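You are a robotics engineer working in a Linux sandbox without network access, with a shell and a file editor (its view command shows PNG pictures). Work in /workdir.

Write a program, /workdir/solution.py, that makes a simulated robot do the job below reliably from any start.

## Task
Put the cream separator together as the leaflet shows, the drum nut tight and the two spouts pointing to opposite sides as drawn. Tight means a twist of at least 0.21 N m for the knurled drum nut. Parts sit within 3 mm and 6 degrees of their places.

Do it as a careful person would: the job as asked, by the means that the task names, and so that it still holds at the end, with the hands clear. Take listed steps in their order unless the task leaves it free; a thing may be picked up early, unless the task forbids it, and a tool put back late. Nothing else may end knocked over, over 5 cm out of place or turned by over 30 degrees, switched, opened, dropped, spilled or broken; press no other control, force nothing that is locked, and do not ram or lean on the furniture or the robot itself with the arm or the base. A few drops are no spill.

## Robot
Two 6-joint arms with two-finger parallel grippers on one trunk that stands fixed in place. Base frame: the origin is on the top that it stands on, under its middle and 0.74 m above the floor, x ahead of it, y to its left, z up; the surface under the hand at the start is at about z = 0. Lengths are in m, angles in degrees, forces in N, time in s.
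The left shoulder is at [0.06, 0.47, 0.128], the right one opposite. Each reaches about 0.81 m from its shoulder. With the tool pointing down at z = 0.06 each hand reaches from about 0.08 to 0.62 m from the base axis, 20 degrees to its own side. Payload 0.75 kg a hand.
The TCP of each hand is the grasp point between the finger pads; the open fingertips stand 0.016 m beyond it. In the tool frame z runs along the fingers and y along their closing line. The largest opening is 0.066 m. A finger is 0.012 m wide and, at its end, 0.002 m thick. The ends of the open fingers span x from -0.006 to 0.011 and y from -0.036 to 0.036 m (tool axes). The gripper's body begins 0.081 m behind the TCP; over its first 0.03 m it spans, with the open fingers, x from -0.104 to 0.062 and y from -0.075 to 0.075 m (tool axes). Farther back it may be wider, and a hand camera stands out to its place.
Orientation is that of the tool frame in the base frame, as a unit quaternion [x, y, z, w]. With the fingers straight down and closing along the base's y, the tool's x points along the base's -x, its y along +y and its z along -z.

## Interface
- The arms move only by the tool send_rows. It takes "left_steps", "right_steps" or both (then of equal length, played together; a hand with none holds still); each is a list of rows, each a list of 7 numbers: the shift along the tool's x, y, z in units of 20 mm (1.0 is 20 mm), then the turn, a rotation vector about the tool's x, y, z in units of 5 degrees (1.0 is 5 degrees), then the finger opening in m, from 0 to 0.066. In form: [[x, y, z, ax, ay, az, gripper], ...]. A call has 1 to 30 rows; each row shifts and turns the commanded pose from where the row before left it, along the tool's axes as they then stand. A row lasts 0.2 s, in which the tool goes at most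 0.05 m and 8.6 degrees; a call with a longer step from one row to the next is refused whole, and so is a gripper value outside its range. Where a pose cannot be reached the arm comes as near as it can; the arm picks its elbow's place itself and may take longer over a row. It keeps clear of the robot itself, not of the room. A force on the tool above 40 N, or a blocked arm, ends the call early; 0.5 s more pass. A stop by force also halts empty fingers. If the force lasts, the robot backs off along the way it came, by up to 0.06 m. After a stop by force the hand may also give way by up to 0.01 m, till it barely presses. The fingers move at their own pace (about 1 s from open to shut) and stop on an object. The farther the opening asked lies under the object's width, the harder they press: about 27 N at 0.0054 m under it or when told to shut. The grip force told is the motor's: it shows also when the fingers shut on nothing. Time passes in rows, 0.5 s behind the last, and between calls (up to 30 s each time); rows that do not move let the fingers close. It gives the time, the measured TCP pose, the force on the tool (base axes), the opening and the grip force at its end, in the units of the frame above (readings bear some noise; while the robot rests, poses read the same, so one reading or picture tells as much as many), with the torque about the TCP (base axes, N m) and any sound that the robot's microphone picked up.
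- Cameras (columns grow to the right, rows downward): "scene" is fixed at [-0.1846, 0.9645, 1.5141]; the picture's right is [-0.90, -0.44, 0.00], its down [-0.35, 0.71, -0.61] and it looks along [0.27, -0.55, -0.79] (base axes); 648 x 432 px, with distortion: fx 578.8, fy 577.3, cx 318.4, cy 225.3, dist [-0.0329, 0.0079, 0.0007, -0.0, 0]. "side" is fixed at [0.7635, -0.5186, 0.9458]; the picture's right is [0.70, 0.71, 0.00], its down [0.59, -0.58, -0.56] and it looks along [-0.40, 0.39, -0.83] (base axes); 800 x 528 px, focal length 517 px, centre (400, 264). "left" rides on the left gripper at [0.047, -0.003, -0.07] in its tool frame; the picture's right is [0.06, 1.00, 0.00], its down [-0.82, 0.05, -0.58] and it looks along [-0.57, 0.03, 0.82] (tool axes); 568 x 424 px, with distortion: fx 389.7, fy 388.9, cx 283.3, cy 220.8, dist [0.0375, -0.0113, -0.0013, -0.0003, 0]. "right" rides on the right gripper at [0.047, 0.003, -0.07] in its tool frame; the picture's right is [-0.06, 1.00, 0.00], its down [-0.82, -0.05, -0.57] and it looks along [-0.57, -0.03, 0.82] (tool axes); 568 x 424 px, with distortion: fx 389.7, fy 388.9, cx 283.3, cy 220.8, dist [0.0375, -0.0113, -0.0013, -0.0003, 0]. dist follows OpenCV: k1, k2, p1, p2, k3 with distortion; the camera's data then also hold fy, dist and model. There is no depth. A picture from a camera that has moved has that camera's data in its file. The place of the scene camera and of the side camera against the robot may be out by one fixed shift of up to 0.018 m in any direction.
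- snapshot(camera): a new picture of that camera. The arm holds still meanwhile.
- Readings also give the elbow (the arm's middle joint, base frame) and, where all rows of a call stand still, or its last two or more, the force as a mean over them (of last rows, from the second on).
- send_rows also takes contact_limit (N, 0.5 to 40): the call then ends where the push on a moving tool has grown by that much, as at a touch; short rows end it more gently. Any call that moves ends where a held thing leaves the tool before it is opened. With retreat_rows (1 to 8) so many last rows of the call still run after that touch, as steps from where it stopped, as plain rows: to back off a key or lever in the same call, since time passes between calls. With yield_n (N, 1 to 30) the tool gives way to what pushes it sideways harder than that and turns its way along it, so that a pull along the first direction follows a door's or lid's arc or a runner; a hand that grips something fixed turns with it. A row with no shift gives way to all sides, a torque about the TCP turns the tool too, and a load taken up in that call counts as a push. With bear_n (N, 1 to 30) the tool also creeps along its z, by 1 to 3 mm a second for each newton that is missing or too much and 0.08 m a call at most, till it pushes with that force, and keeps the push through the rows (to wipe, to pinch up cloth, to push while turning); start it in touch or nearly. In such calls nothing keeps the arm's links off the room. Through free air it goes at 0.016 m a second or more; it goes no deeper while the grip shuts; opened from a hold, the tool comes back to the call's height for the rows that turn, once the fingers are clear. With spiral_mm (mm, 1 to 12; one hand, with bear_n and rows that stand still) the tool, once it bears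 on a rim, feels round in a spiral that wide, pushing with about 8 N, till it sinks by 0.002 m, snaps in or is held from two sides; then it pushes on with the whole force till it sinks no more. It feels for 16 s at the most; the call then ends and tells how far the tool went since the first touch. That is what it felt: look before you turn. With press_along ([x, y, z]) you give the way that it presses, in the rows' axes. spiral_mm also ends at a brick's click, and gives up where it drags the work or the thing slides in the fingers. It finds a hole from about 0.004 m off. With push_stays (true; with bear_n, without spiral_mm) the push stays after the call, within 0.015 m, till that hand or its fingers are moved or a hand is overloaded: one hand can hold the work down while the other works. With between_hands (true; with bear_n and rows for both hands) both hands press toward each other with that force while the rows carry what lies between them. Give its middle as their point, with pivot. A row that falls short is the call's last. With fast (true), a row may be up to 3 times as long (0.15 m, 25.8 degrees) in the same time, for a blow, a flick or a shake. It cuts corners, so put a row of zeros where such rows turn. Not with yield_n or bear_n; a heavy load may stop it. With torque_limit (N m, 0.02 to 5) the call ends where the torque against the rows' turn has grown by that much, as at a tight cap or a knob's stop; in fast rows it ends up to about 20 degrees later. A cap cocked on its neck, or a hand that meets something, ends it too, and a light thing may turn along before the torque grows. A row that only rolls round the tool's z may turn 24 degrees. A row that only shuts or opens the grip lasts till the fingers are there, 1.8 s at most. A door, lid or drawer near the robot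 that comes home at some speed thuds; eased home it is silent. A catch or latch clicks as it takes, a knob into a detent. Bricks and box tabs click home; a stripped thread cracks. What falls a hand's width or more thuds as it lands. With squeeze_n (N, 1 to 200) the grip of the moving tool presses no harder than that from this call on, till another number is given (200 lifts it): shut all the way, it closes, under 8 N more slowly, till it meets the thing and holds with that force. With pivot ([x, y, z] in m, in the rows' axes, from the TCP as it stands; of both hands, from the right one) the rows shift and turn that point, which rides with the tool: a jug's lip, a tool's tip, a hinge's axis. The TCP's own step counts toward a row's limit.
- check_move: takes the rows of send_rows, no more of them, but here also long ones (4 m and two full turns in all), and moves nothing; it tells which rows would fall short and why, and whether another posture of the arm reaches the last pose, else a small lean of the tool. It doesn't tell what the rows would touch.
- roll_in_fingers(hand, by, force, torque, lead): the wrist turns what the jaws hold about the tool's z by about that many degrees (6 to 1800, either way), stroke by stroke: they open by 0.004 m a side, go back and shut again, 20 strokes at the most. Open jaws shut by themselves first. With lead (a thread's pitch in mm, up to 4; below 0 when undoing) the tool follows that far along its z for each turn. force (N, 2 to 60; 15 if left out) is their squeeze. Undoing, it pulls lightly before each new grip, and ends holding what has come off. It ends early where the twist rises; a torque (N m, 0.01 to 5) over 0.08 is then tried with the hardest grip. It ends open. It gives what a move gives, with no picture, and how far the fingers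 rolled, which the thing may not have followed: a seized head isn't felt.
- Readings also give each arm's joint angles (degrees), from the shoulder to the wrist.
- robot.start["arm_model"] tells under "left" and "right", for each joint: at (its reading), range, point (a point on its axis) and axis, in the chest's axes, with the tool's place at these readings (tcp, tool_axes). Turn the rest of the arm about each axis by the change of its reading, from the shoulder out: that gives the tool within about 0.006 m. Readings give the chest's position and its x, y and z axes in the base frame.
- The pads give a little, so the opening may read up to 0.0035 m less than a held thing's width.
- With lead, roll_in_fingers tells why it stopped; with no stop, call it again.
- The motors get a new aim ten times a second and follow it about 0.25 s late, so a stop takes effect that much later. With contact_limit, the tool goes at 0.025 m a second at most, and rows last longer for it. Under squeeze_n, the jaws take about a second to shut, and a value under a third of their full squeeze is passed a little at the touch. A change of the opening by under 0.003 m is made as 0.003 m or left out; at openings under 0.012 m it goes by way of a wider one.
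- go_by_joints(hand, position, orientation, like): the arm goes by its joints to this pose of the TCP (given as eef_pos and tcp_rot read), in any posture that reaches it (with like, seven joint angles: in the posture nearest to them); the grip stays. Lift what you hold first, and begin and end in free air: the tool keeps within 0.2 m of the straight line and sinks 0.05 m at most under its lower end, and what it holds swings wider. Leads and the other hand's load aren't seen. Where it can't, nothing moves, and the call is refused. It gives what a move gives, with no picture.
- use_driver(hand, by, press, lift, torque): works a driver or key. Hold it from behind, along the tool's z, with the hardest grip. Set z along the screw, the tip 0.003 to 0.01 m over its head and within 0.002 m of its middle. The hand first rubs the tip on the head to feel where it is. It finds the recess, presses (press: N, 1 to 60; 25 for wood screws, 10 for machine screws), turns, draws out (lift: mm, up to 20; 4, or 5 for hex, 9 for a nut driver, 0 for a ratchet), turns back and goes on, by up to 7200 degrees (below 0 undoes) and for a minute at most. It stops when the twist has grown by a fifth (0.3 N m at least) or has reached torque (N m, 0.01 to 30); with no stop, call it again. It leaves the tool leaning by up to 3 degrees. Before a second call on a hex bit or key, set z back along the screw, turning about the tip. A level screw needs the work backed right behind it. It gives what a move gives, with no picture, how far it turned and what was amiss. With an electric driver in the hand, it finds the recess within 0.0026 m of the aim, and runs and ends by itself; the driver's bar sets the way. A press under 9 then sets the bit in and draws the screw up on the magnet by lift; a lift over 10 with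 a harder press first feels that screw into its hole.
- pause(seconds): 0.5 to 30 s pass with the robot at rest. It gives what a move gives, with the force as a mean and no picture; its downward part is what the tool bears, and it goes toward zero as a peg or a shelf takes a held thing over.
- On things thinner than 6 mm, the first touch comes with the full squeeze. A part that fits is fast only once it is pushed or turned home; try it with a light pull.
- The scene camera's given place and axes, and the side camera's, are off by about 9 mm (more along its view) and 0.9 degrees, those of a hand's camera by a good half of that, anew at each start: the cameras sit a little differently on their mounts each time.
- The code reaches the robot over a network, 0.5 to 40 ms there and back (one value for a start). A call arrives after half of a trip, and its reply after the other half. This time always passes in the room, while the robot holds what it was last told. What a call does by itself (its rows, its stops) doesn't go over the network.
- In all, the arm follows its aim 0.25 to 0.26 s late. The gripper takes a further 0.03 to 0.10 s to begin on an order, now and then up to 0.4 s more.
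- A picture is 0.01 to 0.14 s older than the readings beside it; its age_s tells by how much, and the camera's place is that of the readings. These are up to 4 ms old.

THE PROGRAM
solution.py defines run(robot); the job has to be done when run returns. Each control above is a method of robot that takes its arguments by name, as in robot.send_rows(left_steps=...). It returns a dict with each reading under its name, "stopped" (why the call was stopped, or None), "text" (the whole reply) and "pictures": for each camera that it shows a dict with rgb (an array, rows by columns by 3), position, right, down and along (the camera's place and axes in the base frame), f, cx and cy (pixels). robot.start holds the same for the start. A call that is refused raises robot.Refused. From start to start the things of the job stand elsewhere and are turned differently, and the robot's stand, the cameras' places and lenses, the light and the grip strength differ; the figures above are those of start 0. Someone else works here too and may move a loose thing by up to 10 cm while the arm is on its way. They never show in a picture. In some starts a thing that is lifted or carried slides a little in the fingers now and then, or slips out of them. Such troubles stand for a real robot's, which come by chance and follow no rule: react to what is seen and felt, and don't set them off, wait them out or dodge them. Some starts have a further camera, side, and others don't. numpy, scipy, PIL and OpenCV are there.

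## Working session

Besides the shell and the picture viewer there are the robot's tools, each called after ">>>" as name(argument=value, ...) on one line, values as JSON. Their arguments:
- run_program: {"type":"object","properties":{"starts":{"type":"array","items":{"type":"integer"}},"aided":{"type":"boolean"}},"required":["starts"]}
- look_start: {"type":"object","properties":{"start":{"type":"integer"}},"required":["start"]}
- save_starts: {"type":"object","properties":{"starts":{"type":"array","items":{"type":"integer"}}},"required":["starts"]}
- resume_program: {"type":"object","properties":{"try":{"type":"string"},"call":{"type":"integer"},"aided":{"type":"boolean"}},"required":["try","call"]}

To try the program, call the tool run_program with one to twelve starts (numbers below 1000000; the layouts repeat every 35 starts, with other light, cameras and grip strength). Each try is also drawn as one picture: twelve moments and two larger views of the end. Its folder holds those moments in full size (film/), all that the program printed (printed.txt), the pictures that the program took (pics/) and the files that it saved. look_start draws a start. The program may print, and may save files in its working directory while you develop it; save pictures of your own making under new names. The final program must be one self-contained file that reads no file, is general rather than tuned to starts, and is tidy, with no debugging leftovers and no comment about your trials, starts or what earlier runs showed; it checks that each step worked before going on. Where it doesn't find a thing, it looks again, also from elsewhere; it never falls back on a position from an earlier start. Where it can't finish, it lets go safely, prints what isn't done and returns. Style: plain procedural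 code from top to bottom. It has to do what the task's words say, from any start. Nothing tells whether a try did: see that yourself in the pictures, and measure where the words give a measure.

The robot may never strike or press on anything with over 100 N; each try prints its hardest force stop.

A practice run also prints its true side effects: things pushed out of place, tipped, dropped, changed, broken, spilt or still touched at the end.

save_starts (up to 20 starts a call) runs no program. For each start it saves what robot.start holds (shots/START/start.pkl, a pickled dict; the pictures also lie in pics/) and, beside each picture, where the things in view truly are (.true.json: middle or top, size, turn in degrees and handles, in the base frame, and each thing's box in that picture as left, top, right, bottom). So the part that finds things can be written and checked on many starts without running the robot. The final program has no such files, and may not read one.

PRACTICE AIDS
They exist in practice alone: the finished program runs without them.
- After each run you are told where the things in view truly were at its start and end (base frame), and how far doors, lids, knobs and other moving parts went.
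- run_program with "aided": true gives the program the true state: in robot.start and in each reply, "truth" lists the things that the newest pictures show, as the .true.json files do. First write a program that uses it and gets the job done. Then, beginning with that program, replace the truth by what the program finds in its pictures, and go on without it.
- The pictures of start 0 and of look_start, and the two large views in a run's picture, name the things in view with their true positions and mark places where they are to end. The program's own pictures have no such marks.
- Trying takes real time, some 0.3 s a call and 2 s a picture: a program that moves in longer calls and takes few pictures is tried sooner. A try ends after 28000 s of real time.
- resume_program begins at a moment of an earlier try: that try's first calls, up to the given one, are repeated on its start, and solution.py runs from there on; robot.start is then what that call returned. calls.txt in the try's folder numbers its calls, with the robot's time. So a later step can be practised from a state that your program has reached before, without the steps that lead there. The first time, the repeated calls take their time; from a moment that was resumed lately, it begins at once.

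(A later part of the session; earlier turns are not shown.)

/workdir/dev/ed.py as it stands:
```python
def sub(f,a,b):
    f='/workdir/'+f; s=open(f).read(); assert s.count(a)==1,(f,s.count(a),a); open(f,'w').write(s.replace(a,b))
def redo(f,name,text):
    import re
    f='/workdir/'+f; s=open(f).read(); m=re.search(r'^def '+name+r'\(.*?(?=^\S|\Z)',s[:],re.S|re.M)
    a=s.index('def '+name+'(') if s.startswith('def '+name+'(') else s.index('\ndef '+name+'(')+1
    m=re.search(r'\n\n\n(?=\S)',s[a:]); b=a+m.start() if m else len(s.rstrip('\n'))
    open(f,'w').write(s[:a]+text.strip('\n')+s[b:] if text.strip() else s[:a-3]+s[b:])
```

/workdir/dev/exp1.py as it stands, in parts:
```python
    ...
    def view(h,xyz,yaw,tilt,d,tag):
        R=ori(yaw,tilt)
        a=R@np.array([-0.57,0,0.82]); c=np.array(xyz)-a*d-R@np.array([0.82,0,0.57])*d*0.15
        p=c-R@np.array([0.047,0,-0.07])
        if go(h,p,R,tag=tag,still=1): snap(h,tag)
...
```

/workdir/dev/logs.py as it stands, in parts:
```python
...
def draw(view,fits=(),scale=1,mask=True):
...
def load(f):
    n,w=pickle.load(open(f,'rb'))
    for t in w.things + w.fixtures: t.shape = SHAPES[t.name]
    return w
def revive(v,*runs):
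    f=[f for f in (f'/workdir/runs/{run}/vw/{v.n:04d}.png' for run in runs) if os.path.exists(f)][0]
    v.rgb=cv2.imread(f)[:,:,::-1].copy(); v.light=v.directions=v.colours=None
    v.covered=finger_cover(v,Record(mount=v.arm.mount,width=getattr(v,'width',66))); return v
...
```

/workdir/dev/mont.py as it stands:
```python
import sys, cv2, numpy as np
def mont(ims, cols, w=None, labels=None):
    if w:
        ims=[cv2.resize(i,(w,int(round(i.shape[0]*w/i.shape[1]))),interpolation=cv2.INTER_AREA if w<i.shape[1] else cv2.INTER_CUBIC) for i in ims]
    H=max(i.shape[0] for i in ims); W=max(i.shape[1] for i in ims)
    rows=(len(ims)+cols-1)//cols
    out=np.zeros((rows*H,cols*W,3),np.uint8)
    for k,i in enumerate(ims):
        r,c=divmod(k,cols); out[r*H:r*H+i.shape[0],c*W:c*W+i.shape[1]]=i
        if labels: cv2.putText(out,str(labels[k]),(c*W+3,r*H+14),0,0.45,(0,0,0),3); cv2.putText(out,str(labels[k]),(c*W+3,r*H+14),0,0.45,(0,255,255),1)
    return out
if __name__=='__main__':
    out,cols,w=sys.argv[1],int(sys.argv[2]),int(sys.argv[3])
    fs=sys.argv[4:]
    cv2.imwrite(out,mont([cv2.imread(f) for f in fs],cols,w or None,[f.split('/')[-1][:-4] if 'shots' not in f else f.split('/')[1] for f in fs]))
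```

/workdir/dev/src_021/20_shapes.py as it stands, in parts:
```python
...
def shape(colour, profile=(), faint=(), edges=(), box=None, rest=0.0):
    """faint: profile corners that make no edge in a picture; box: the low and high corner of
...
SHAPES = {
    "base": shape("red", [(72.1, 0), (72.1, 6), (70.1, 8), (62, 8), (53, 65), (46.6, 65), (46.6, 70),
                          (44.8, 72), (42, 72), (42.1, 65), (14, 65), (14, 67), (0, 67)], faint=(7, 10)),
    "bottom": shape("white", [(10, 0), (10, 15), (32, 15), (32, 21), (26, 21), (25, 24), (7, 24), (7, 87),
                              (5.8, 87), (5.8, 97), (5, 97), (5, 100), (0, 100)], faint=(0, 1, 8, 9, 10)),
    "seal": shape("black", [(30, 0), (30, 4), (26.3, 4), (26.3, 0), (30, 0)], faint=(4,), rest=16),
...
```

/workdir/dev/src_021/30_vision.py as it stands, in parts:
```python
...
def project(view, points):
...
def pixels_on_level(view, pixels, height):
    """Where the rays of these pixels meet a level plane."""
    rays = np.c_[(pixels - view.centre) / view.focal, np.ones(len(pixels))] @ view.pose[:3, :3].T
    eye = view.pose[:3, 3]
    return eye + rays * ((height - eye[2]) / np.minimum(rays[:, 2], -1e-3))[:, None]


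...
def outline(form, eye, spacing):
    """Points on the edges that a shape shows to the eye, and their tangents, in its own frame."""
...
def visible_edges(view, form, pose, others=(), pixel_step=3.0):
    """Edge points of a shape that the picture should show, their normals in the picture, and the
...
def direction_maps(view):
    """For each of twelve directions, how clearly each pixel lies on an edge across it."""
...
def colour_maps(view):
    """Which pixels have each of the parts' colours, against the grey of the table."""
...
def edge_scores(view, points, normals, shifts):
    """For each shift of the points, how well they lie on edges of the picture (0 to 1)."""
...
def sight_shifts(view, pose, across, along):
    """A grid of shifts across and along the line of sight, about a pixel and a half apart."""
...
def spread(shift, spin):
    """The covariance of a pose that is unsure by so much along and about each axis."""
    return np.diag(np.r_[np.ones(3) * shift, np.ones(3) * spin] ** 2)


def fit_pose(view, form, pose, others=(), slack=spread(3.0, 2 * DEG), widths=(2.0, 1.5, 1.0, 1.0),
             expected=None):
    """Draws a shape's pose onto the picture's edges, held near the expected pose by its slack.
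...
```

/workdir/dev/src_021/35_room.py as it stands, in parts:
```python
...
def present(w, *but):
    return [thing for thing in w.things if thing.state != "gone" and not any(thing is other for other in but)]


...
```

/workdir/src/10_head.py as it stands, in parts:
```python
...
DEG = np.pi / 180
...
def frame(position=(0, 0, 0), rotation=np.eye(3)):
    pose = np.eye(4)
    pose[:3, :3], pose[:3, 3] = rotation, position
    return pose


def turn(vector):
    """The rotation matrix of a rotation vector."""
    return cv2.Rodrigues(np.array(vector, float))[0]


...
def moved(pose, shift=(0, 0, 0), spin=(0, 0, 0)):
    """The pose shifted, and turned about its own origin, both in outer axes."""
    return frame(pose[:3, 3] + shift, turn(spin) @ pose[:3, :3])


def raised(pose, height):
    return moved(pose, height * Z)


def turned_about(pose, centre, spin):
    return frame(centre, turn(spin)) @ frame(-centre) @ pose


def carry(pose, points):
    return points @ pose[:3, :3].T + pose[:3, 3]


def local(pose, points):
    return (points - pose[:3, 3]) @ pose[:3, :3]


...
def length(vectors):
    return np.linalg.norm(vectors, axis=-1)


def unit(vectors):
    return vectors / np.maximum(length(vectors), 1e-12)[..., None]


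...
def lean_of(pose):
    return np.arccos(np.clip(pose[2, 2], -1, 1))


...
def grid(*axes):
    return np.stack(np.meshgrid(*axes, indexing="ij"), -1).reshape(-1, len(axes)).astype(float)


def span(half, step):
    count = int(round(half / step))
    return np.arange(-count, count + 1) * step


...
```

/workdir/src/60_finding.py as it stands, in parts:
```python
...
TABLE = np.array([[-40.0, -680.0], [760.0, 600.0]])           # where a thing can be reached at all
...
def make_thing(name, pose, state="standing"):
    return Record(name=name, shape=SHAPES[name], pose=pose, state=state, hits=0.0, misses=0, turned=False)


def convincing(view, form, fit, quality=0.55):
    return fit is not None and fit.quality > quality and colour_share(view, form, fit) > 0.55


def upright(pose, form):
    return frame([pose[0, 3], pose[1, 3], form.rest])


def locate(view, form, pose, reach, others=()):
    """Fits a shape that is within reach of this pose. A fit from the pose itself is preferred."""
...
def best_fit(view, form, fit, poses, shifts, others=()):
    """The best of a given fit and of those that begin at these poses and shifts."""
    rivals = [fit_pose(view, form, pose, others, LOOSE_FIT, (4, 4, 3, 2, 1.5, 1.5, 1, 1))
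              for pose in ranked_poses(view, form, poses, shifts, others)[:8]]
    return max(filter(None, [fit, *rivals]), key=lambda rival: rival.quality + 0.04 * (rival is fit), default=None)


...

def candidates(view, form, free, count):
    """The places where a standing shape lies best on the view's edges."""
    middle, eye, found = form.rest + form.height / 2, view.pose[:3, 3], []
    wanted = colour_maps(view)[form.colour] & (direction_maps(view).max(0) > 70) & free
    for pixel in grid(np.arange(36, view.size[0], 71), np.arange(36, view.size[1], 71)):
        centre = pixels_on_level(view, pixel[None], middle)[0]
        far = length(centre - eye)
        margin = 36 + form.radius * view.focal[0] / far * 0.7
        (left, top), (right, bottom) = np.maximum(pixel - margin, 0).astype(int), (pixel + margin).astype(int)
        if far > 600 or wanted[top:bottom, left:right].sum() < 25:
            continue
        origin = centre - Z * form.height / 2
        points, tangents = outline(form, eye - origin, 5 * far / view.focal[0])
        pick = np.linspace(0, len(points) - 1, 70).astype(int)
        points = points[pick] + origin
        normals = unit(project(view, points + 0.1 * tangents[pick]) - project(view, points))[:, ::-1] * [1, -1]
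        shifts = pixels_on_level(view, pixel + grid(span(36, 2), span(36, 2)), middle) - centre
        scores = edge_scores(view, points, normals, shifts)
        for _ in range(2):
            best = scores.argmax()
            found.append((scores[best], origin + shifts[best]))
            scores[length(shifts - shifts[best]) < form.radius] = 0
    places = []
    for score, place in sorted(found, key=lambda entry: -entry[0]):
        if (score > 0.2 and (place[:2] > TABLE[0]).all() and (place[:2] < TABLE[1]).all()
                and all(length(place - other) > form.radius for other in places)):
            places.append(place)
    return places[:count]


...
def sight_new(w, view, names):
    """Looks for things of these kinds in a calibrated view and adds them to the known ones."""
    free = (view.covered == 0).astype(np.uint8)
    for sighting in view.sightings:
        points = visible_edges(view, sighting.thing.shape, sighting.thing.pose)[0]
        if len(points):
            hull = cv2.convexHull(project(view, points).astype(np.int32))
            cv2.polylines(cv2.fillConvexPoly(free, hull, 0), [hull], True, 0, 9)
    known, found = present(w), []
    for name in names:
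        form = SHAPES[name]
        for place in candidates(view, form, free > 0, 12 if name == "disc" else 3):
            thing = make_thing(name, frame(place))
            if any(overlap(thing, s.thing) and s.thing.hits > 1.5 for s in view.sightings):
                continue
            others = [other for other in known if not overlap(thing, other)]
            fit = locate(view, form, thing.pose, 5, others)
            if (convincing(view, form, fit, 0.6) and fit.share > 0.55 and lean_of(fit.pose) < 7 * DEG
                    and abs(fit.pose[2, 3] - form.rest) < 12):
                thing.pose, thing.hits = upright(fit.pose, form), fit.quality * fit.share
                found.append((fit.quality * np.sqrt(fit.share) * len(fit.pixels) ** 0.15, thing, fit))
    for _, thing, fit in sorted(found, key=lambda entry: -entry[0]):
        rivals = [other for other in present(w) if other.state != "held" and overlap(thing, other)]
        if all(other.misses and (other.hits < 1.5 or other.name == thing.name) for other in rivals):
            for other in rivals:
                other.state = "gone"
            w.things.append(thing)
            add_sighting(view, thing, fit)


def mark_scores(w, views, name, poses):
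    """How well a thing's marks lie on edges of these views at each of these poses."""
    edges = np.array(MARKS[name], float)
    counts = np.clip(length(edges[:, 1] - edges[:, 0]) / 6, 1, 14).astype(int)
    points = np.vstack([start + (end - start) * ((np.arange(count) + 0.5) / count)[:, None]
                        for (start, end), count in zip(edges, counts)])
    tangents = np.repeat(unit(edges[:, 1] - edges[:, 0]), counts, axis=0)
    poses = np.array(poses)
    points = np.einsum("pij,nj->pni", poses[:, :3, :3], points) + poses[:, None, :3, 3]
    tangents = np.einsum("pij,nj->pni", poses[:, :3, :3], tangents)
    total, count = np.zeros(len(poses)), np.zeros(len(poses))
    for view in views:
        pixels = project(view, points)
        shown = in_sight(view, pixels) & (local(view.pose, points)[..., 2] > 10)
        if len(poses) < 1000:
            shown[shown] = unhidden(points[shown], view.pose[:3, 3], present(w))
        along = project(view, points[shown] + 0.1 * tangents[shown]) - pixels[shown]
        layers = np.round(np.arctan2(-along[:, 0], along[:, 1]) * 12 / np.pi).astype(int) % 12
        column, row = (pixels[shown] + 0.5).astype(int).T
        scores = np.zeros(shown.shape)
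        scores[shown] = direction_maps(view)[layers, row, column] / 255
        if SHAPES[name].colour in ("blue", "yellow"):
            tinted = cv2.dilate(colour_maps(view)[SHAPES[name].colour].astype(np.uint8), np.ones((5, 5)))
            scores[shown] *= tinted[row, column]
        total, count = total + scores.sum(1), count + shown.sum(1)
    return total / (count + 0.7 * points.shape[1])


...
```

View /workdir/dev/v/a.png

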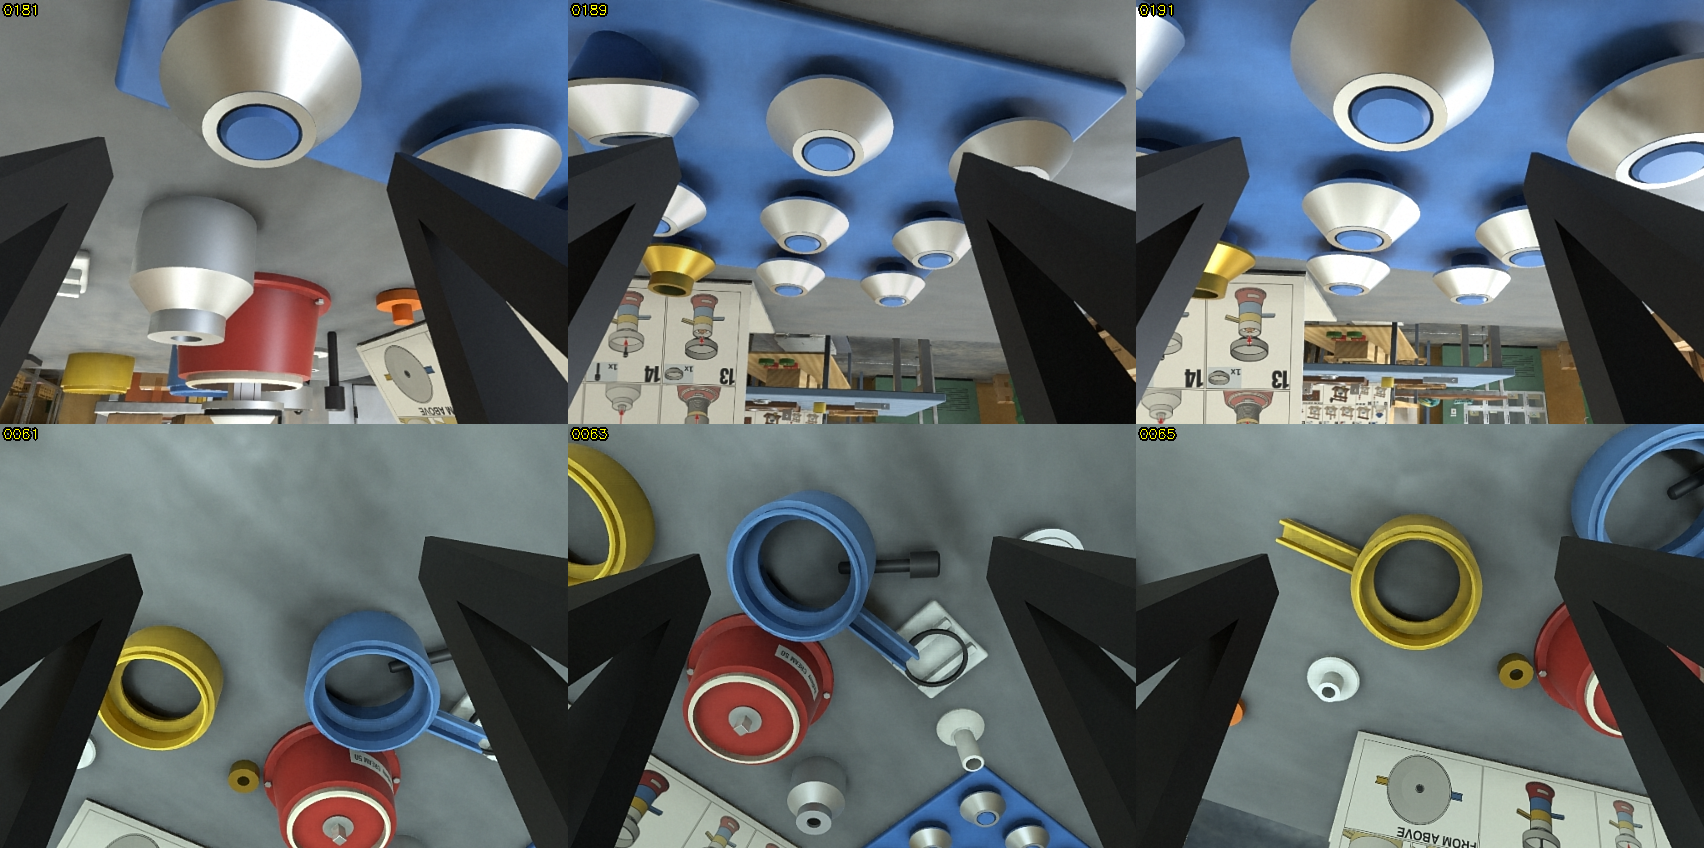

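```bash
cd /workdir; cp -r src dev/src_022a; cat > /tmp/e.py <<'E'
import sys; sys.path.insert(0,'/workdir/dev')
from ed import *
F='src/60_finding.py'
redo(F,'candidates','''
def candidates(view, form, free, stances):
    """The poses at which a shape lies best on the view's edges, the best first. Each is one of
    these stances, shifted over the table."""
    middles, eye, found = [carry(stance, Z * form.height / 2) for stance in stances], view.pose[:3, 3], []
    level, wanted = np.mean(middles, 0)[2], colour_maps(view)[form.colour] & (direction_maps(view).max(0) > 70) & free
    for pixel in grid(np.arange(36, view.size[0] + 26, 71), np.arange(36, view.size[1] + 26, 71)):
        centre = pixels_on_level(view, pixel[None], level)[0]
        far = length(centre - eye)
        margin = 36 + form.radius * view.focal[0] / far * 0.7
        (left, top), (right, bottom) = np.maximum(pixel - margin, 0).astype(int), (pixel + margin).astype(int)
        if far > 600 or wanted[top:bottom, left:right].sum() < 25:
            continue
        shifts = pixels_on_level(view, pixel + grid(span(36, 2), span(36, 2)), level) - centre
        for stance, middle in zip(stances, middles):
            pose = moved(stance, (centre - middle) * [1, 1, 0])
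            points, tangents = outline(form, local(pose, eye), 5 * far / view.focal[0])
            pick = np.linspace(0, len(points) - 1, 70).astype(int)
            points, tangents = carry(pose, points[pick]), tangents[pick] @ pose[:3, :3].T
            normals = unit(project(view, points + 0.1 * tangents) - project(view, points))[:, ::-1] * [1, -1]
            scores = edge_scores(view, points, normals, shifts, free)
            for _ in range(2):
                best = scores.argmax()
                found.append((scores[best], moved(pose, shifts[best])))
                scores[length(shifts - shifts[best]) < form.radius] = 0
    return [pose for score, pose in sorted(found, key=lambda entry: -entry[0])
            if score > 0.2 and (pose[:2, 3] > TABLE[0]).all() and (pose[:2, 3] < TABLE[1]).all()]


def apart(form, poses, count, each=1):
    """The first so many of these poses, with no more than some of them at any one place."""
    kept, places = [], np.zeros((0, 3))
    for pose in poses:
        place = carry(pose, Z * form.height / 2)
        if len(kept) < count and (length(places - place) < form.radius).sum() < each:
            kept, places = kept + [pose], np.vstack([places, place])
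    return kept


def unexplained(view):
    """Which pixels show neither a finger nor a thing that was measured in this view."""
    free = (view.covered == 0).astype(np.uint8)
    for sighting in view.sightings:
        points = visible_edges(view, sighting.thing.shape, sighting.thing.pose)[0]
        if len(points):
            hull = cv2.convexHull(project(view, points).astype(np.int32))
            cv2.polylines(cv2.fillConvexPoly(free, hull, 0), [hull], True, 0, 9)
    return free > 0
''')
sub(F,"scores = edge_scores(view, points, normals, shifts, free)","scores = edge_scores(view, points, normals, shifts)")
sub(F,'''    free = (view.covered == 0).astype(np.uint8)
    for sighting in view.sightings:
        points = visible_edges(view, sighting.thing.shape, sighting.thing.pose)[0]
        if len(points):
            hull = cv2.convexHull(project(view, points).astype(np.int32))
            cv2.polylines(cv2.fillConvexPoly(free, hull, 0), [hull], True, 0, 9)
    known, found = present(w), []
''','''    free, known, found = unexplained(view), present(w), []
''')
sub(F,'''        for place in candidates(view, form, free > 0, 12 if name == "disc" else 3):
            thing = make_thing(name, frame(place))
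''','''        for pose in apart(form, candidates(view, form, free, [frame(Z * form.rest)]), 12 if name == "disc" else 3):
            thing = make_thing(name, pose)
''')
sub(F,'''def mark_scores(''','''def lowest(form, pose):
    """The height of a shape's lowest point."""
    return pose[2, 3] + (form.profile @ [-np.sin(lean_of(pose)), pose[2, 2]]).min()


def shrunk(view, free, scale):
    """A smaller copy of a view, in which only the free pixels count."""
    size = (view.size * scale).astype(int)
    rgb, covered = (cv2.resize(image, size, interpolation=cv2.INTER_AREA)
                    for image in (view.rgb, (~free).astype(np.uint8)))
    return Record(**{**vars(view), "rgb": rgb, "covered": covered, "size": size, "directions": None, "colours": None,
                     "focal": view.focal * size / view.size, "centre": (view.centre + 0.5) * size / view.size - 0.5})


def fallen_fits(w, view, name):
    """The fits of a part in any posture to what a view shows and no known thing explains."""
    form, stances, fits = SHAPES[name], [], []
    for lean in np.arange(0, 91 if name in ("seal", "nut") else 181, 10) * DEG:
        for way in np.linspace(0, 2 * np.pi, int(36 * np.sin(lean)) + 1, endpoint=False):
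            pose = frame(rotation=turn(lean * np.array([np.cos(way), np.sin(way), 0])))
            stances.append(raised(pose, 5 - lowest(form, pose)))
    small = shrunk(view, unexplained(view), min(0.05 * view.pose[2, 3] / np.hypot(form.radius, form.height / 2), 1))
    for pose in apart(form, candidates(small, form, small.covered == 0, stances), 40, 8):
        fit = fit_pose(view, form, pose, present(w), spread(15.0, 8 * DEG), (5, 5, 4, 3, 2, 2))
        fit = fit and locate(view, form, fit.pose, 4, present(w))
        if convincing(view, form, fit) and fit.share > 0.45 and -10 < lowest(form, fit.pose) < 50:
            fits.append(fit)
    return sorted(fits, key=lambda fit: -merit(fit))


def mark_scores(''')
sub(F,"found.append((fit.quality * np.sqrt(fit.share) * len(fit.pixels) ** 0.15, thing, fit))","found.append((merit(fit), thing, fit))")
sub(F,'''def upright(''','''def merit(fit):
    """Ranks fits that differ in how much of a shape they cover."""
    return fit.quality * np.sqrt(fit.share) * len(fit.pixels) ** 0.15


def upright(''')
E
python /tmp/e.py; cat > dev/t9.py <<'E'
import sys; sys.path.insert(0,'/workdir/dev')
from logs import *
run,ck=sys.argv[1],sys.argv[2]; w=load(glob.glob(f'/workdir/runs/{run}/ck/*{ck}.pkl')[-1]); ims=[]
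for spec in sys.argv[3:]:
    n,name=spec.split(':'); v=revive([v for v in w.views if v.n==int(n)][0],run); t=time.time()
    if os.environ.get('HIDE'):
        for th in present(w):
            if th.name==name and th.state=='standing': th.state='gone'
    v.sightings=[s for s in v.sightings if s.thing.name!=name or s.thing.state!='gone' or name=='disc']
    fits=fallen_fits(w,v,name); print(spec,round(time.time()-t,1),len(fits))
    for f in fits[:6]: print('   ',f.pose[:3,3].round(),f.pose[:3,2],'q %.2f s %.2f m %.2f low %.0f'%(f.quality,f.share,merit(f),lowest(SHAPES[name],f.pose)))
    ims.append(draw(v,[(f.pixels,'%.2f'%f.quality,(0,255,0) if i==0 else (0,0,255)) for i,f in list(enumerate(fits[:4]))[::-1]]))
while len(ims)%3: ims.append(ims[0]*0)
cv2.imwrite('/workdir/dev/v/a.png',np.vstack([np.hstack(ims[i:i+3]) for i in range(0,len(ims),3)]))
E
ls runs/020_start23/ck runs/018_start0/ck; python dev/t9.py 020_start23 end 61:"skim spout" 63:"skim spout" 65:"skim spout" 67:"skim spout" 63:tap 69:tap
```

```text
runs/018_start0/ck:
0077_hold1.pkl
0088_entry1.pkl
0093_done2.pkl
0100_hold2.pkl
0106_entry2.pkl
0129_entry2.pkl
0145_entry2.pkl
0163_entry2.pkl
0174_done3.pkl
0194_hold3.pkl
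0200_entry3.pkl
0208_done4.pkl
0215_hold4.pkl
0219_entry4.pkl
0230_done5.pkl
0230_end.pkl

runs/020_start23/ck:
0045_survey.pkl
0055_hold0.pkl
0056_mishap.pkl
0075_end.pkl
61:skim spout 4.3 1
    [ 300. -145.   66.] [-0.12  0.07 -0.99] q 0.56 s 0.90 m 1.32 low -6
63:skim spout 4.2 0
65:skim spout 2.3 0
67:skim spout 4.4 0
63:tap 4.5 1
    [ 283. -120.    2.] [-0.87  0.49  0.11] q 0.80 s 1.00 m 1.62 low -3
69:tap 2.0 0
```

```bash
cd /workdir; cat > /tmp/t.py <<'E'
import sys; sys.path.insert(0,'/workdir/dev')
from logs import *
run='020_start23'; w=load(glob.glob(f'/workdir/runs/{run}/ck/*end.pkl')[-1]); ims=[]
for n in (61,63):
    view=revive([v for v in w.views if v.n==n][0],run); name='skim spout'; print([(s.thing.name,s.thing.state) for s in view.sightings],[(t.name,t.pose[:2,3].round(),t.misses) for t in present(w) if t.misses])
    form, stances, fits = SHAPES[name], [], []
    for lean in np.arange(0, 181, 10) * DEG:
        for way in np.linspace(0, 2 * np.pi, int(36 * np.sin(lean)) + 1, endpoint=False):
            pose = frame(rotation=turn(lean * np.array([np.cos(way), np.sin(way), 0])))
            stances.append(raised(pose, 5 - lowest(form, pose)))
    small = shrunk(view, unexplained(view), min(0.05 * view.pose[2, 3] / np.hypot(form.radius, form.height / 2), 1)); print(small.size)
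    ps=apart(form, candidates(small, form, small.covered == 0, stances), 40, 8)
    for i,pose in enumerate(ps[:12]):
        fit = fit_pose(view, form, pose, present(w), spread(15.0, 8 * DEG), (5, 5, 4, 3, 2, 2))
        f = fit and locate(view, form, fit.pose, 4, present(w))
        if f: print(pose[:3,3].round(),pose[:3,2],'->',f.pose[:3,3].round(),f.pose[:3,2],'q %.2f s %.2f'%(f.quality,f.share))
        if i==0: ims.append(draw(view,[(project(view,visible_edges(view,form,pose)[0]),'',(0,0,255)),(f.pixels,'')],1.5))
    ims.append(cv2.resize(np.hstack([small.rgb[:,:,::-1]*(1-small.covered[...,None]//1*0.5)]).astype(np.uint8),(852,636),interpolation=0))
cv2.imwrite('dev/v/a.png',np.vstack([np.hstack(ims[:2]),np.hstack(ims[2:])]))
E
python /tmp/t.py
```

```text
[('base', 'seated'), ('cream spout', 'standing'), ('nut', 'standing')] [('tap', array([ 298., -128.]), 3)]
[152 113]
[ 279. -159.   14.] [0.17 0.04 0.98] -> [ 286. -152.    9.] [0.14 0.03 0.99] q 0.33 s 0.94
[ 300. -152.   83.] [-0.34 -0.04 -0.94] -> [ 306. -141.   65.] [-0.26 -0.01 -0.97] q 0.40 s 0.90
[ 268. -182.   79.] [ 0.48  0.72 -0.5 ] -> [ 276. -174.   63.] [ 0.48  0.72 -0.5 ] q 0.42 s 0.99
[ 291. -150.   30.] [-0.32 -0.38  0.87] -> [ 301. -146.   30.] [-0.4  -0.43  0.81] q 0.26 s 0.98
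[ 295. -154.   79.] [-0.17  0.04 -0.98] -> [ 300. -145.   66.] [-0.12  0.07 -0.99] q 0.56 s 0.90
[ 268. -178.   83.] [ 0.48  0.6  -0.64] -> [ 273. -175.   74.] [ 0.48  0.64 -0.6 ] q 0.36 s 0.96
[ 299. -151.   38.] [-0.45 -0.45  0.77] -> [ 308. -140.   26.] [-0.45 -0.47  0.76] q 0.22 s 0.98
[ 277. -189.   79.] [ 0.33  0.8  -0.5 ] -> [ 278. -180.   69.] [ 0.38  0.77 -0.51] q 0.34 s 0.99
[ 249. -226.   79.] [ 0.61  0.61 -0.5 ] -> [ 249. -220.   71.] [ 0.61  0.6  -0.52] q 0.06 s 0.97
[ 188. -238.   55.] [0.97 0.17 0.17] -> [ 186. -224.   47.] [0.99 0.1  0.12] q 0.12 s 0.91
[ 303. -240.   79.] [-0.33  0.8  -0.5 ] -> [ 302. -246.   92.] [-0.42  0.77 -0.48] q 0.05 s 1.00
[ 257. -233.   79.] [ 0.48  0.72 -0.5 ] -> [ 261. -225.   62.] [ 0.44  0.76 -0.49] q 0.06 s 1.00
[('base', 'seated'), ('hood', 'standing'), ('distributor', 'standing'), ('disc', 'standing'), ('seal', 'standing')] [('tap', array([ 298., -128.]), 3)]
[154 115]
[ 302. -142.   72.] [ 0. -0. -1.] -> [ 315. -138.   32.] [-0.   -0.02 -1.  ] q 0.40 s 0.90
[ 288. -159.   83.] [ 0.08  0.33 -0.94] -> [ 297. -150.   59.] [ 0.14  0.32 -0.94] q 0.38 s 0.97
[ 294. -143.    5.] [0. 0. 1.] -> [ 297. -142.    5.] [ 0.05 -0.04  1.  ] q 0.54 s 0.97
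[ 295. -144.   14.] [-0.14 -0.11  0.98] -> [ 305. -138.    9.] [-0.19 -0.15  0.97] q 0.45 s 0.98
[ 301. -151.   79.] [-0.08  0.16 -0.98] -> [ 304. -151.   73.] [-0.07  0.18 -0.98] q 0.35 s 0.95
[ 302. -135.   79.] [-0.14 -0.11 -0.98] -> [ 307. -134.   62.] [-0.08 -0.06 -0.99] q 0.28 s 0.92
[352. 180.  83.] [ 0.17 -0.75 -0.64] -> [363. 217.  50.] [ 0.18 -0.69 -0.7 ] q 0.62 s 0.72
[ 294. -137.   14.] [ 0.   -0.17  0.98] -> [ 294. -141.   11.] [ 0.03 -0.09  1.  ] q 0.48 s 0.98
[ 288. -144.   79.] [ 0.17  0.04 -0.98] -> [ 287. -146.   72.] [ 0.26  0.07 -0.96] q 0.39 s 0.96
[307. 188.  73.] [-0.9  -0.26 -0.34] -> [318. 258.   6.] [-0.88 -0.23 -0.41] q 0.59 s 0.83
[357. 186.  85.] [ 0.17 -0.62 -0.77] -> [362. 202.  73.] [ 0.17 -0.6  -0.78] q 0.41 s 0.69
[304. 199.  79.] [-0.85 -0.17 -0.5 ] -> [312. 215.  67.] [-0.84 -0.06 -0.54] q 0.26 s 0.63
```

View /workdir/dev/v/a.png

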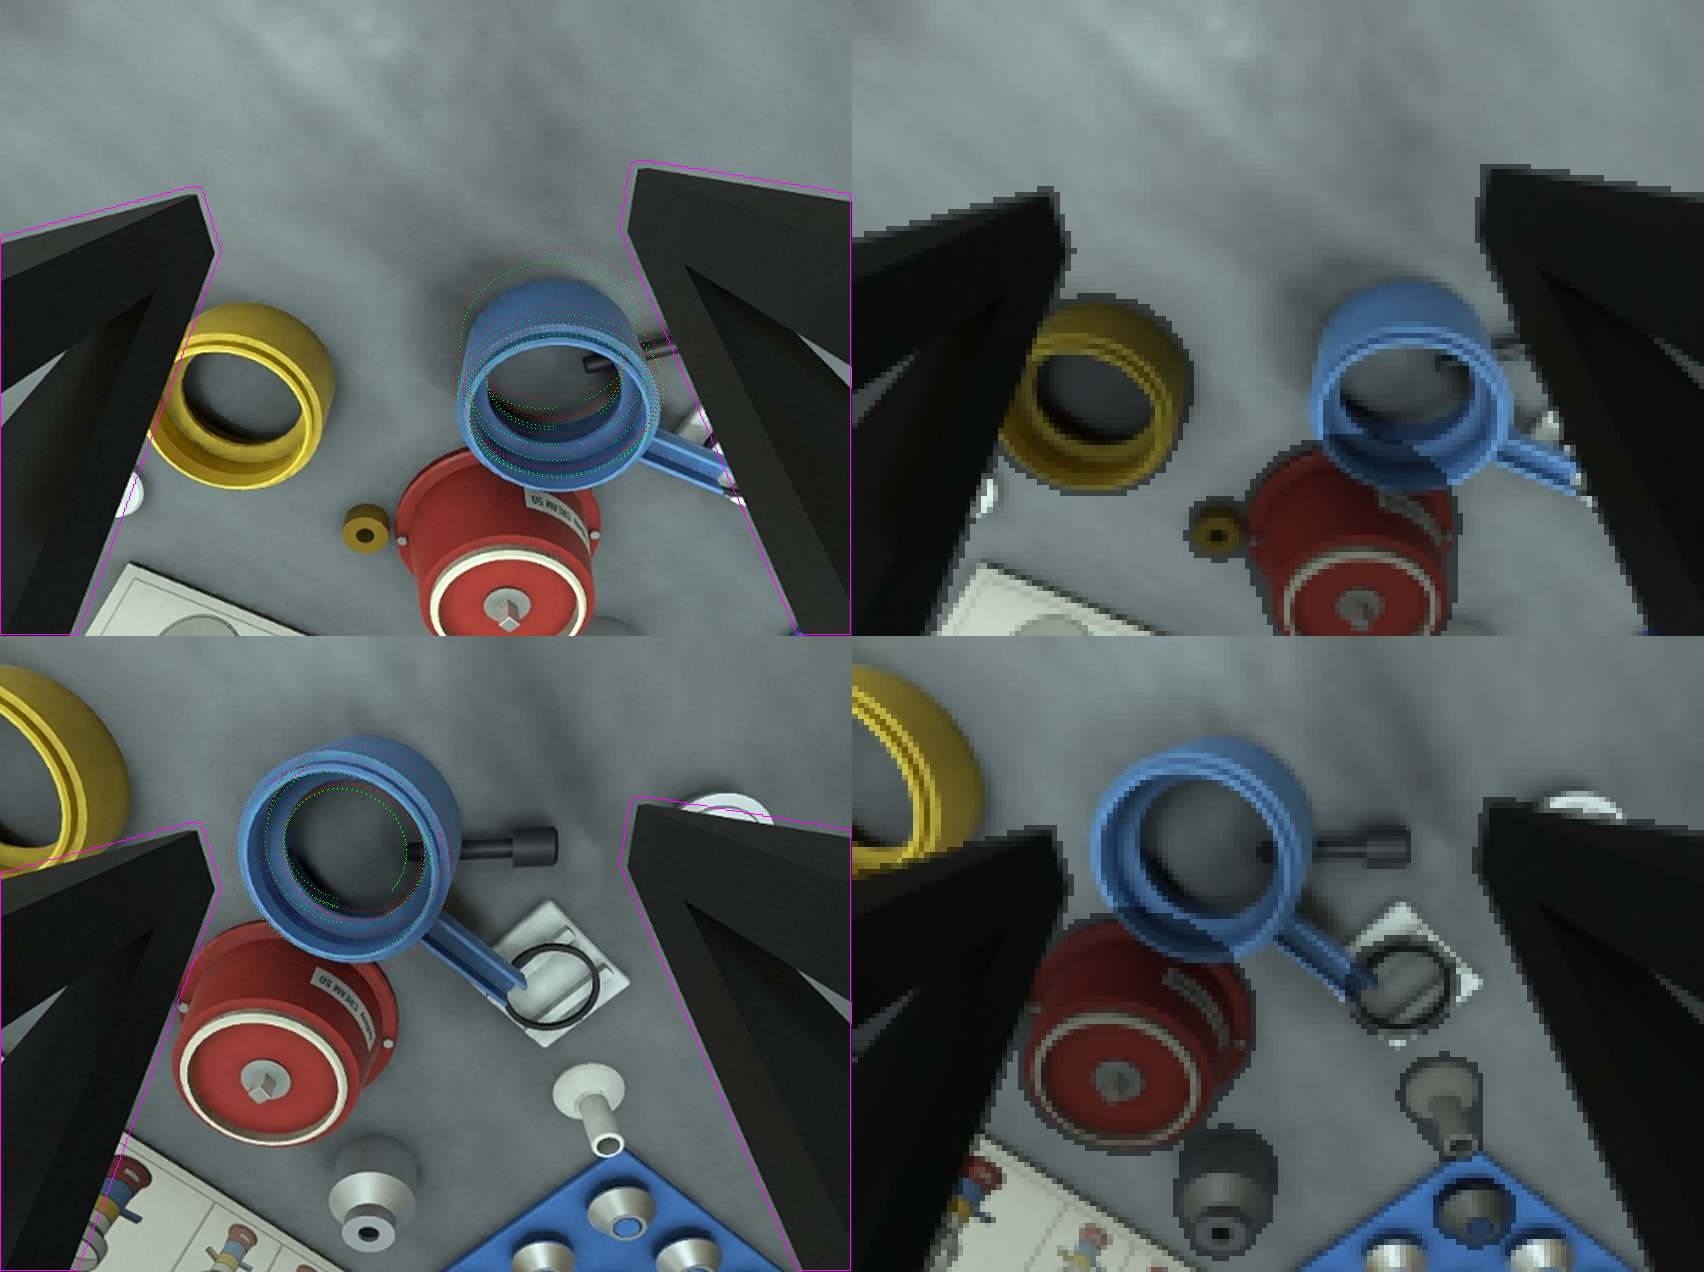

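```bash
cd /workdir; cat > /tmp/e.py <<'E'
import sys; sys.path.insert(0,'/workdir/dev')
from ed import *
F='src/60_finding.py'
redo(F,'unexplained','''
def unexplained(view, colour):
    """Which pixels have this colour and show neither a finger nor a thing that the view measured."""
    free = (view.covered == 0).astype(np.uint8)
    for sighting in view.sightings:
        points = visible_edges(view, sighting.thing.shape, sighting.thing.pose)[0]
        if len(points) and colour in ("white", "black", sighting.thing.shape.colour):
            hull = cv2.convexHull(project(view, points).astype(np.int32))
            cv2.polylines(cv2.fillConvexPoly(free, hull, 0), [hull], True, 0, 9)
    return (free > 0) & colour_maps(view)[colour]
''')
sub(F,"    free, known, found = unexplained(view), present(w), []\n","    known, found = present(w), []\n")
sub(F,'''        for pose in apart(form, candidates(view, form, free, [frame(Z * form.rest)]), 12 if name == "disc" else 3):
''','''        poses = candidates(view, form, unexplained(view, form.colour), [frame(Z * form.rest)])
        for pose in apart(form, poses, 12 if name == "disc" else 3):
''')
sub(F,"level, wanted = np.mean(middles, 0)[2], colour_maps(view)[form.colour] & (direction_maps(view).max(0) > 70) & free","level, wanted = np.mean(middles, 0)[2], free & (direction_maps(view).max(0) > 70)")
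redo(F,'shrunk','''
def shrunk(view, free, scale):
    """A smaller copy of a view, in which only edges on and beside the free pixels count."""
    size = (view.size * scale).astype(int)
    rgb, shown = (cv2.resize(image, size, interpolation=cv2.INTER_AREA) for image in (view.rgb, free.astype(np.uint8)))
    return Record(rgb=rgb, covered=1 - cv2.dilate(shown, np.ones((5, 5))), directions=None, pose=view.pose, size=size,
                  focal=view.focal * size / view.size, centre=(view.centre + 0.5) * size / view.size - 0.5,
                  lens=view.lens)
''')
redo(F,'fallen_fits','''
def fallen_fits(w, view, name):
    """The fits of a part in any posture to what a view shows and no known thing explains."""
    form, stances, fits = SHAPES[name], [], []
    size, free = np.hypot(form.radius, form.height / 2), unexplained(view, form.colour)
    for lean in np.arange(0, 91 if name in ("seal", "nut") else 181, 10) * DEG:
        for way in np.linspace(0, 2 * np.pi, int(36 * np.sin(lean)) + 1, endpoint=False):
            pose = frame(rotation=turn(lean * np.array([np.cos(way), np.sin(way), 0])))
            stances.append(raised(pose, 3 - lowest(form, pose)))
    small = shrunk(view, free, min(0.07 * view.pose[2, 3] / size, 1))
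    for pose in apart(form, candidates(small, form, small.covered == 0, stances), 24, 8):
        middle = carry(pose, Z * form.height / 2)
        leans = [turned_about(pose, middle, pose[:3, :3] @ lean) for lean in grid(*[span(6, 3) * DEG] * 2, [0])]
        fit = best_fit(view, form, None, leans, sight_shifts(view, pose, 0.12 * size + 2, 20), present(w))
        fit = fit and locate(view, form, fit.pose, 4, present(w))
        if convincing(view, form, fit) and fit.share > 0.45 and -10 < lowest(form, fit.pose) < 50:
            fits.append(fit)
    return sorted(fits, key=lambda fit: -merit(fit))
''')
E
python /tmp/e.py; python dev/t9.py 020_start23 end 61:"skim spout" 63:"skim spout" 65:"skim spout" 67:"skim spout" 63:tap 69:tap
```

```text
61:skim spout 9.8 5
    [ 293. -141.    7.] [ 0.11 -0.08  0.99] q 0.81 s 0.95 m 2.15 low 0
    [ 293. -141.    7.] [ 0.11 -0.08  0.99] q 0.81 s 0.95 m 2.15 low 0
    [ 293. -141.    7.] [ 0.11 -0.08  0.99] q 0.81 s 0.95 m 2.14 low 0
    [ 293. -141.    7.] [ 0.11 -0.08  0.99] q 0.81 s 0.95 m 2.14 low 0
    [ 293. -141.    7.] [ 0.11 -0.08  0.99] q 0.81 s 0.95 m 2.14 low 0
63:skim spout 13.6 7
    [ 293. -141.    7.] [ 0.11 -0.07  0.99] q 0.81 s 0.97 m 2.18 low 0
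    [ 293. -141.    7.] [ 0.11 -0.07  0.99] q 0.81 s 0.97 m 2.18 low 0
    [ 293. -141.    7.] [ 0.11 -0.07  0.99] q 0.81 s 0.97 m 2.18 low 0
    [ 293. -141.    7.] [ 0.11 -0.07  0.99] q 0.80 s 0.97 m 2.17 low 0
    [188. 146.  41.] [0.88 0.23 0.41] q 0.64 s 0.85 m 1.41 low -5
    [188. 146.  41.] [0.88 0.23 0.41] q 0.64 s 0.84 m 1.41 low -6
65:skim spout 4.7 0
67:skim spout 10.2 7
    [ 293. -141.    7.] [ 0.11 -0.07  0.99] q 0.84 s 0.94 m 2.12 low 1
    [ 293. -141.    7.] [ 0.11 -0.07  0.99] q 0.84 s 0.94 m 2.12 low 1
    [ 293. -141.    7.] [ 0.11 -0.07  0.99] q 0.84 s 0.94 m 2.12 low 1
    [ 293. -141.    7.] [ 0.11 -0.07  0.99] q 0.84 s 0.94 m 2.12 low 1
    [ 292. -142.    9.] [ 0.12 -0.02  0.99] q 0.59 s 0.94 m 1.48 low 2
    [ 354. -136.   84.] [-0.3   0.03 -0.95] q 0.58 s 0.76 m 1.12 low 7
63:tap 11.1 6
    [ 283. -120.    2.] [-0.87  0.49  0.11] q 0.82 s 1.00 m 1.66 low -4
    [ 283. -120.    3.] [-0.87  0.49  0.1 ] q 0.81 s 1.00 m 1.64 low -3
    [ 283. -120.    2.] [-0.87  0.49  0.11] q 0.81 s 1.00 m 1.64 low -4
    [ 283. -120.    2.] [-0.87  0.49  0.11] q 0.81 s 1.00 m 1.64 low -4
    [ 283. -120.    2.] [-0.87  0.49  0.11] q 0.80 s 1.00 m 1.62 low -3
    [ 283. -120.    2.] [-0.87  0.49  0.11] q 0.79 s 1.00 m 1.58 low -3
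69:tap 7.8 0
```

View /workdir/dev/v/a.png

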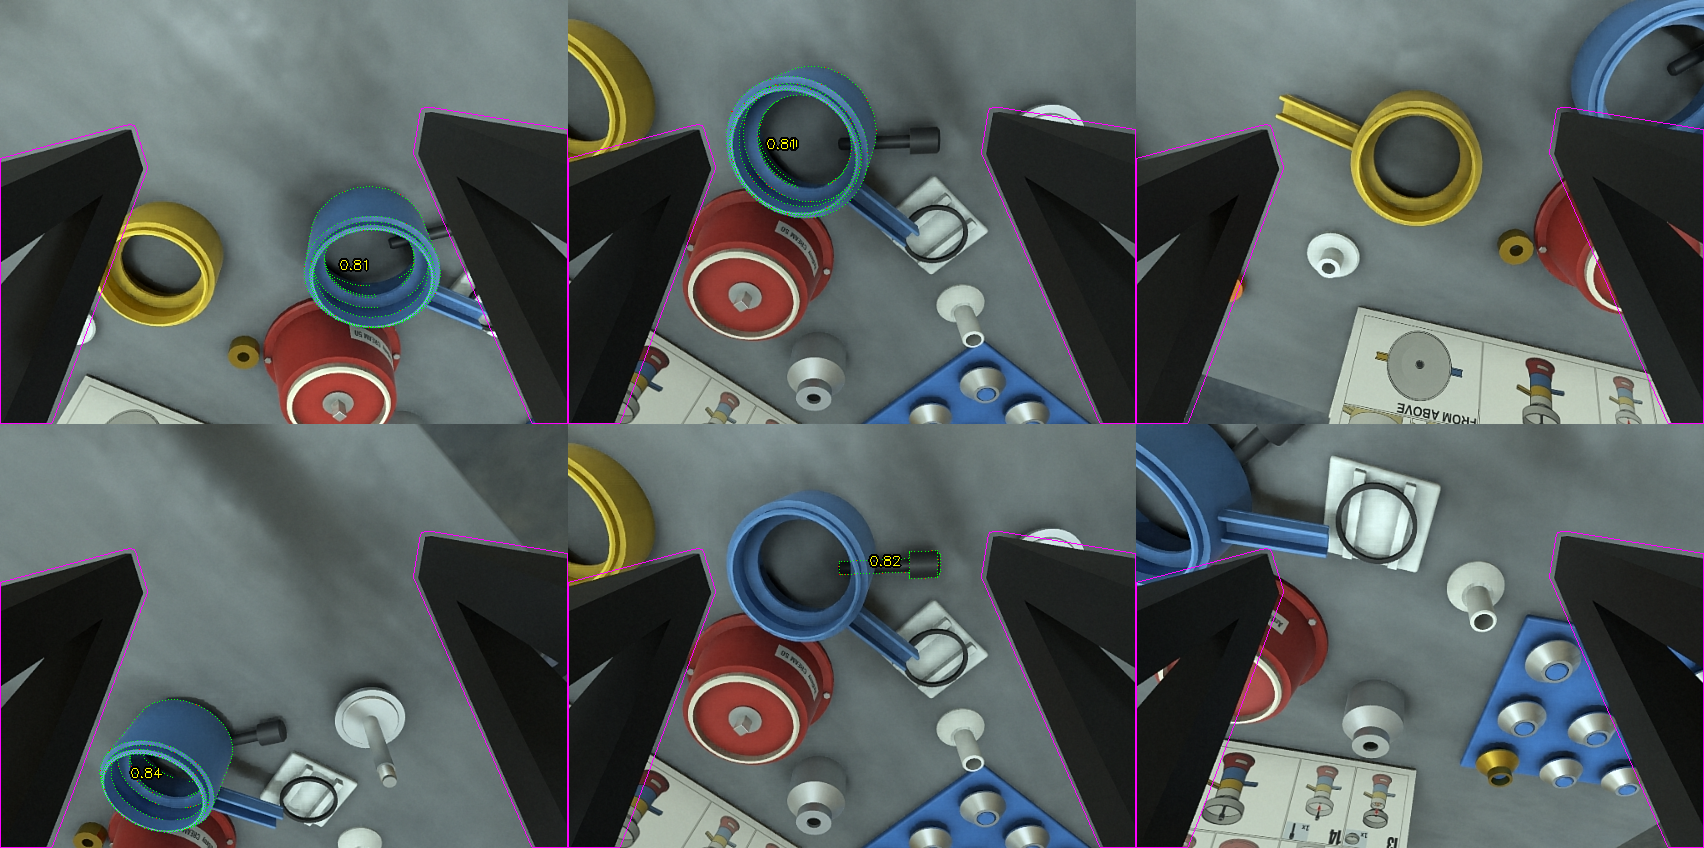

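```bash
cd /workdir; sed -i 's/for f in fits\[:6\]: print/for f in [f for i,f in enumerate(fits) if all(length(f.pose[:3,3]-g.pose[:3,3])>3 for g in fits[:i])][:4]: print/' dev/t9.py; (HIDE=1 python dev/t9.py 020_start23 end 63:distributor 63:hood 67:bottom 63:seal 61:nut 65:float > /tmp/a.txt &  python dev/t9.py 020_start23 end 63:disc 69:disc 67:disc 69:chamber 63:bowl 69:"top disc"; wait; cat /tmp/a.txt)
```

```text
63:disc 23.4 1
    [545.  24.  16.] [0.67 0.14 0.73] q 0.61 s 1.00 m 1.17 low -1
69:disc 17.8 10
    [601.  32.  18.] [ 0.15 -0.99  0.02] q 0.76 s 1.00 m 1.44 low -8
    [550.  91.  49.] [ 0.26 -0.96 -0.05] q 0.73 s 1.00 m 1.42 low 24
    [545.  42.  11.] [0.6  0.11 0.79] q 0.66 s 1.00 m 1.27 low -4
    [541.  67.  10.] [0.6  0.1  0.79] q 0.63 s 1.00 m 1.22 low -5
67:disc 20.0 4
    [301. -55.  11.] [-0.72 -0.22 -0.66] q 0.66 s 1.00 m 1.32 low -9
    [228. -92.  23.] [-0.42 -0.74 -0.53] q 0.60 s 1.00 m 1.22 low 0
    [283. -59.  10.] [0.73 0.1  0.68] q 0.60 s 1.00 m 1.21 low -9
    [ 214. -111.   29.] [0.38 0.73 0.57] q 0.61 s 1.00 m 1.18 low 8
69:chamber 10.2 5
    [472.   9.  23.] [0.57 0.11 0.82] q 0.88 s 0.86 m 1.82 low -7
    [456.  32.  31.] [0.57 0.11 0.82] q 0.83 s 0.91 m 1.80 low 2
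    [460.  33.  29.] [0.57 0.11 0.82] q 0.83 s 0.90 m 1.79 low -1
    [454.  55.  30.] [0.57 0.11 0.82] q 0.75 s 1.00 m 1.72 low 0
63:bowl 5.8 0
69:top disc 2.0 0
63:distributor 16.6 10
    [275.  97.  -1.] [ 0. -0.  1.] q 0.88 s 1.00 m 1.82 low -2
    [575.  28.  37.] [ 0.43 -0.89 -0.15] q 0.68 s 0.89 m 1.28 low 12
    [263. 167.  30.] [-0.88 -0.23 -0.41] q 0.57 s 1.00 m 1.17 low -1
    [566. -39.   8.] [0.67 0.13 0.74] q 0.67 s 0.77 m 1.15 low -9
63:hood 13.5 13
    [444.  71.   1.] [0. 0. 1.] q 0.85 s 1.00 m 1.81 low 0
    [537.  70.  19.] [0.64 0.12 0.76] q 0.86 s 0.53 m 1.17 low -2
    [585.  60.  61.] [-0.64 -0.13 -0.76] q 0.59 s 0.69 m 0.97 low 2
    [585. 109.  54.] [-0.64 -0.12 -0.75] q 0.65 s 0.54 m 0.89 low -5
67:bottom 12.0 3
    [144. -32.  -0.] [0. 0. 1.] q 0.85 s 1.00 m 1.94 low -0
63:seal 12.7 10
    [256.  -4.  15.] [-0.01  0.    1.  ] q 0.80 s 1.00 m 1.74 low 15
    [531.  35.  24.] [0.64 0.12 0.75] q 0.85 s 1.00 m 1.73 low 4
    [529. 131.  12.] [0.65 0.11 0.75] q 0.98 s 0.58 m 1.38 low -8
61:nut 2.3 8
    [ 470. -141.    1.] [0. 0. 1.] q 0.98 s 1.00 m 1.81 low 1
65:float 11.4 0
```

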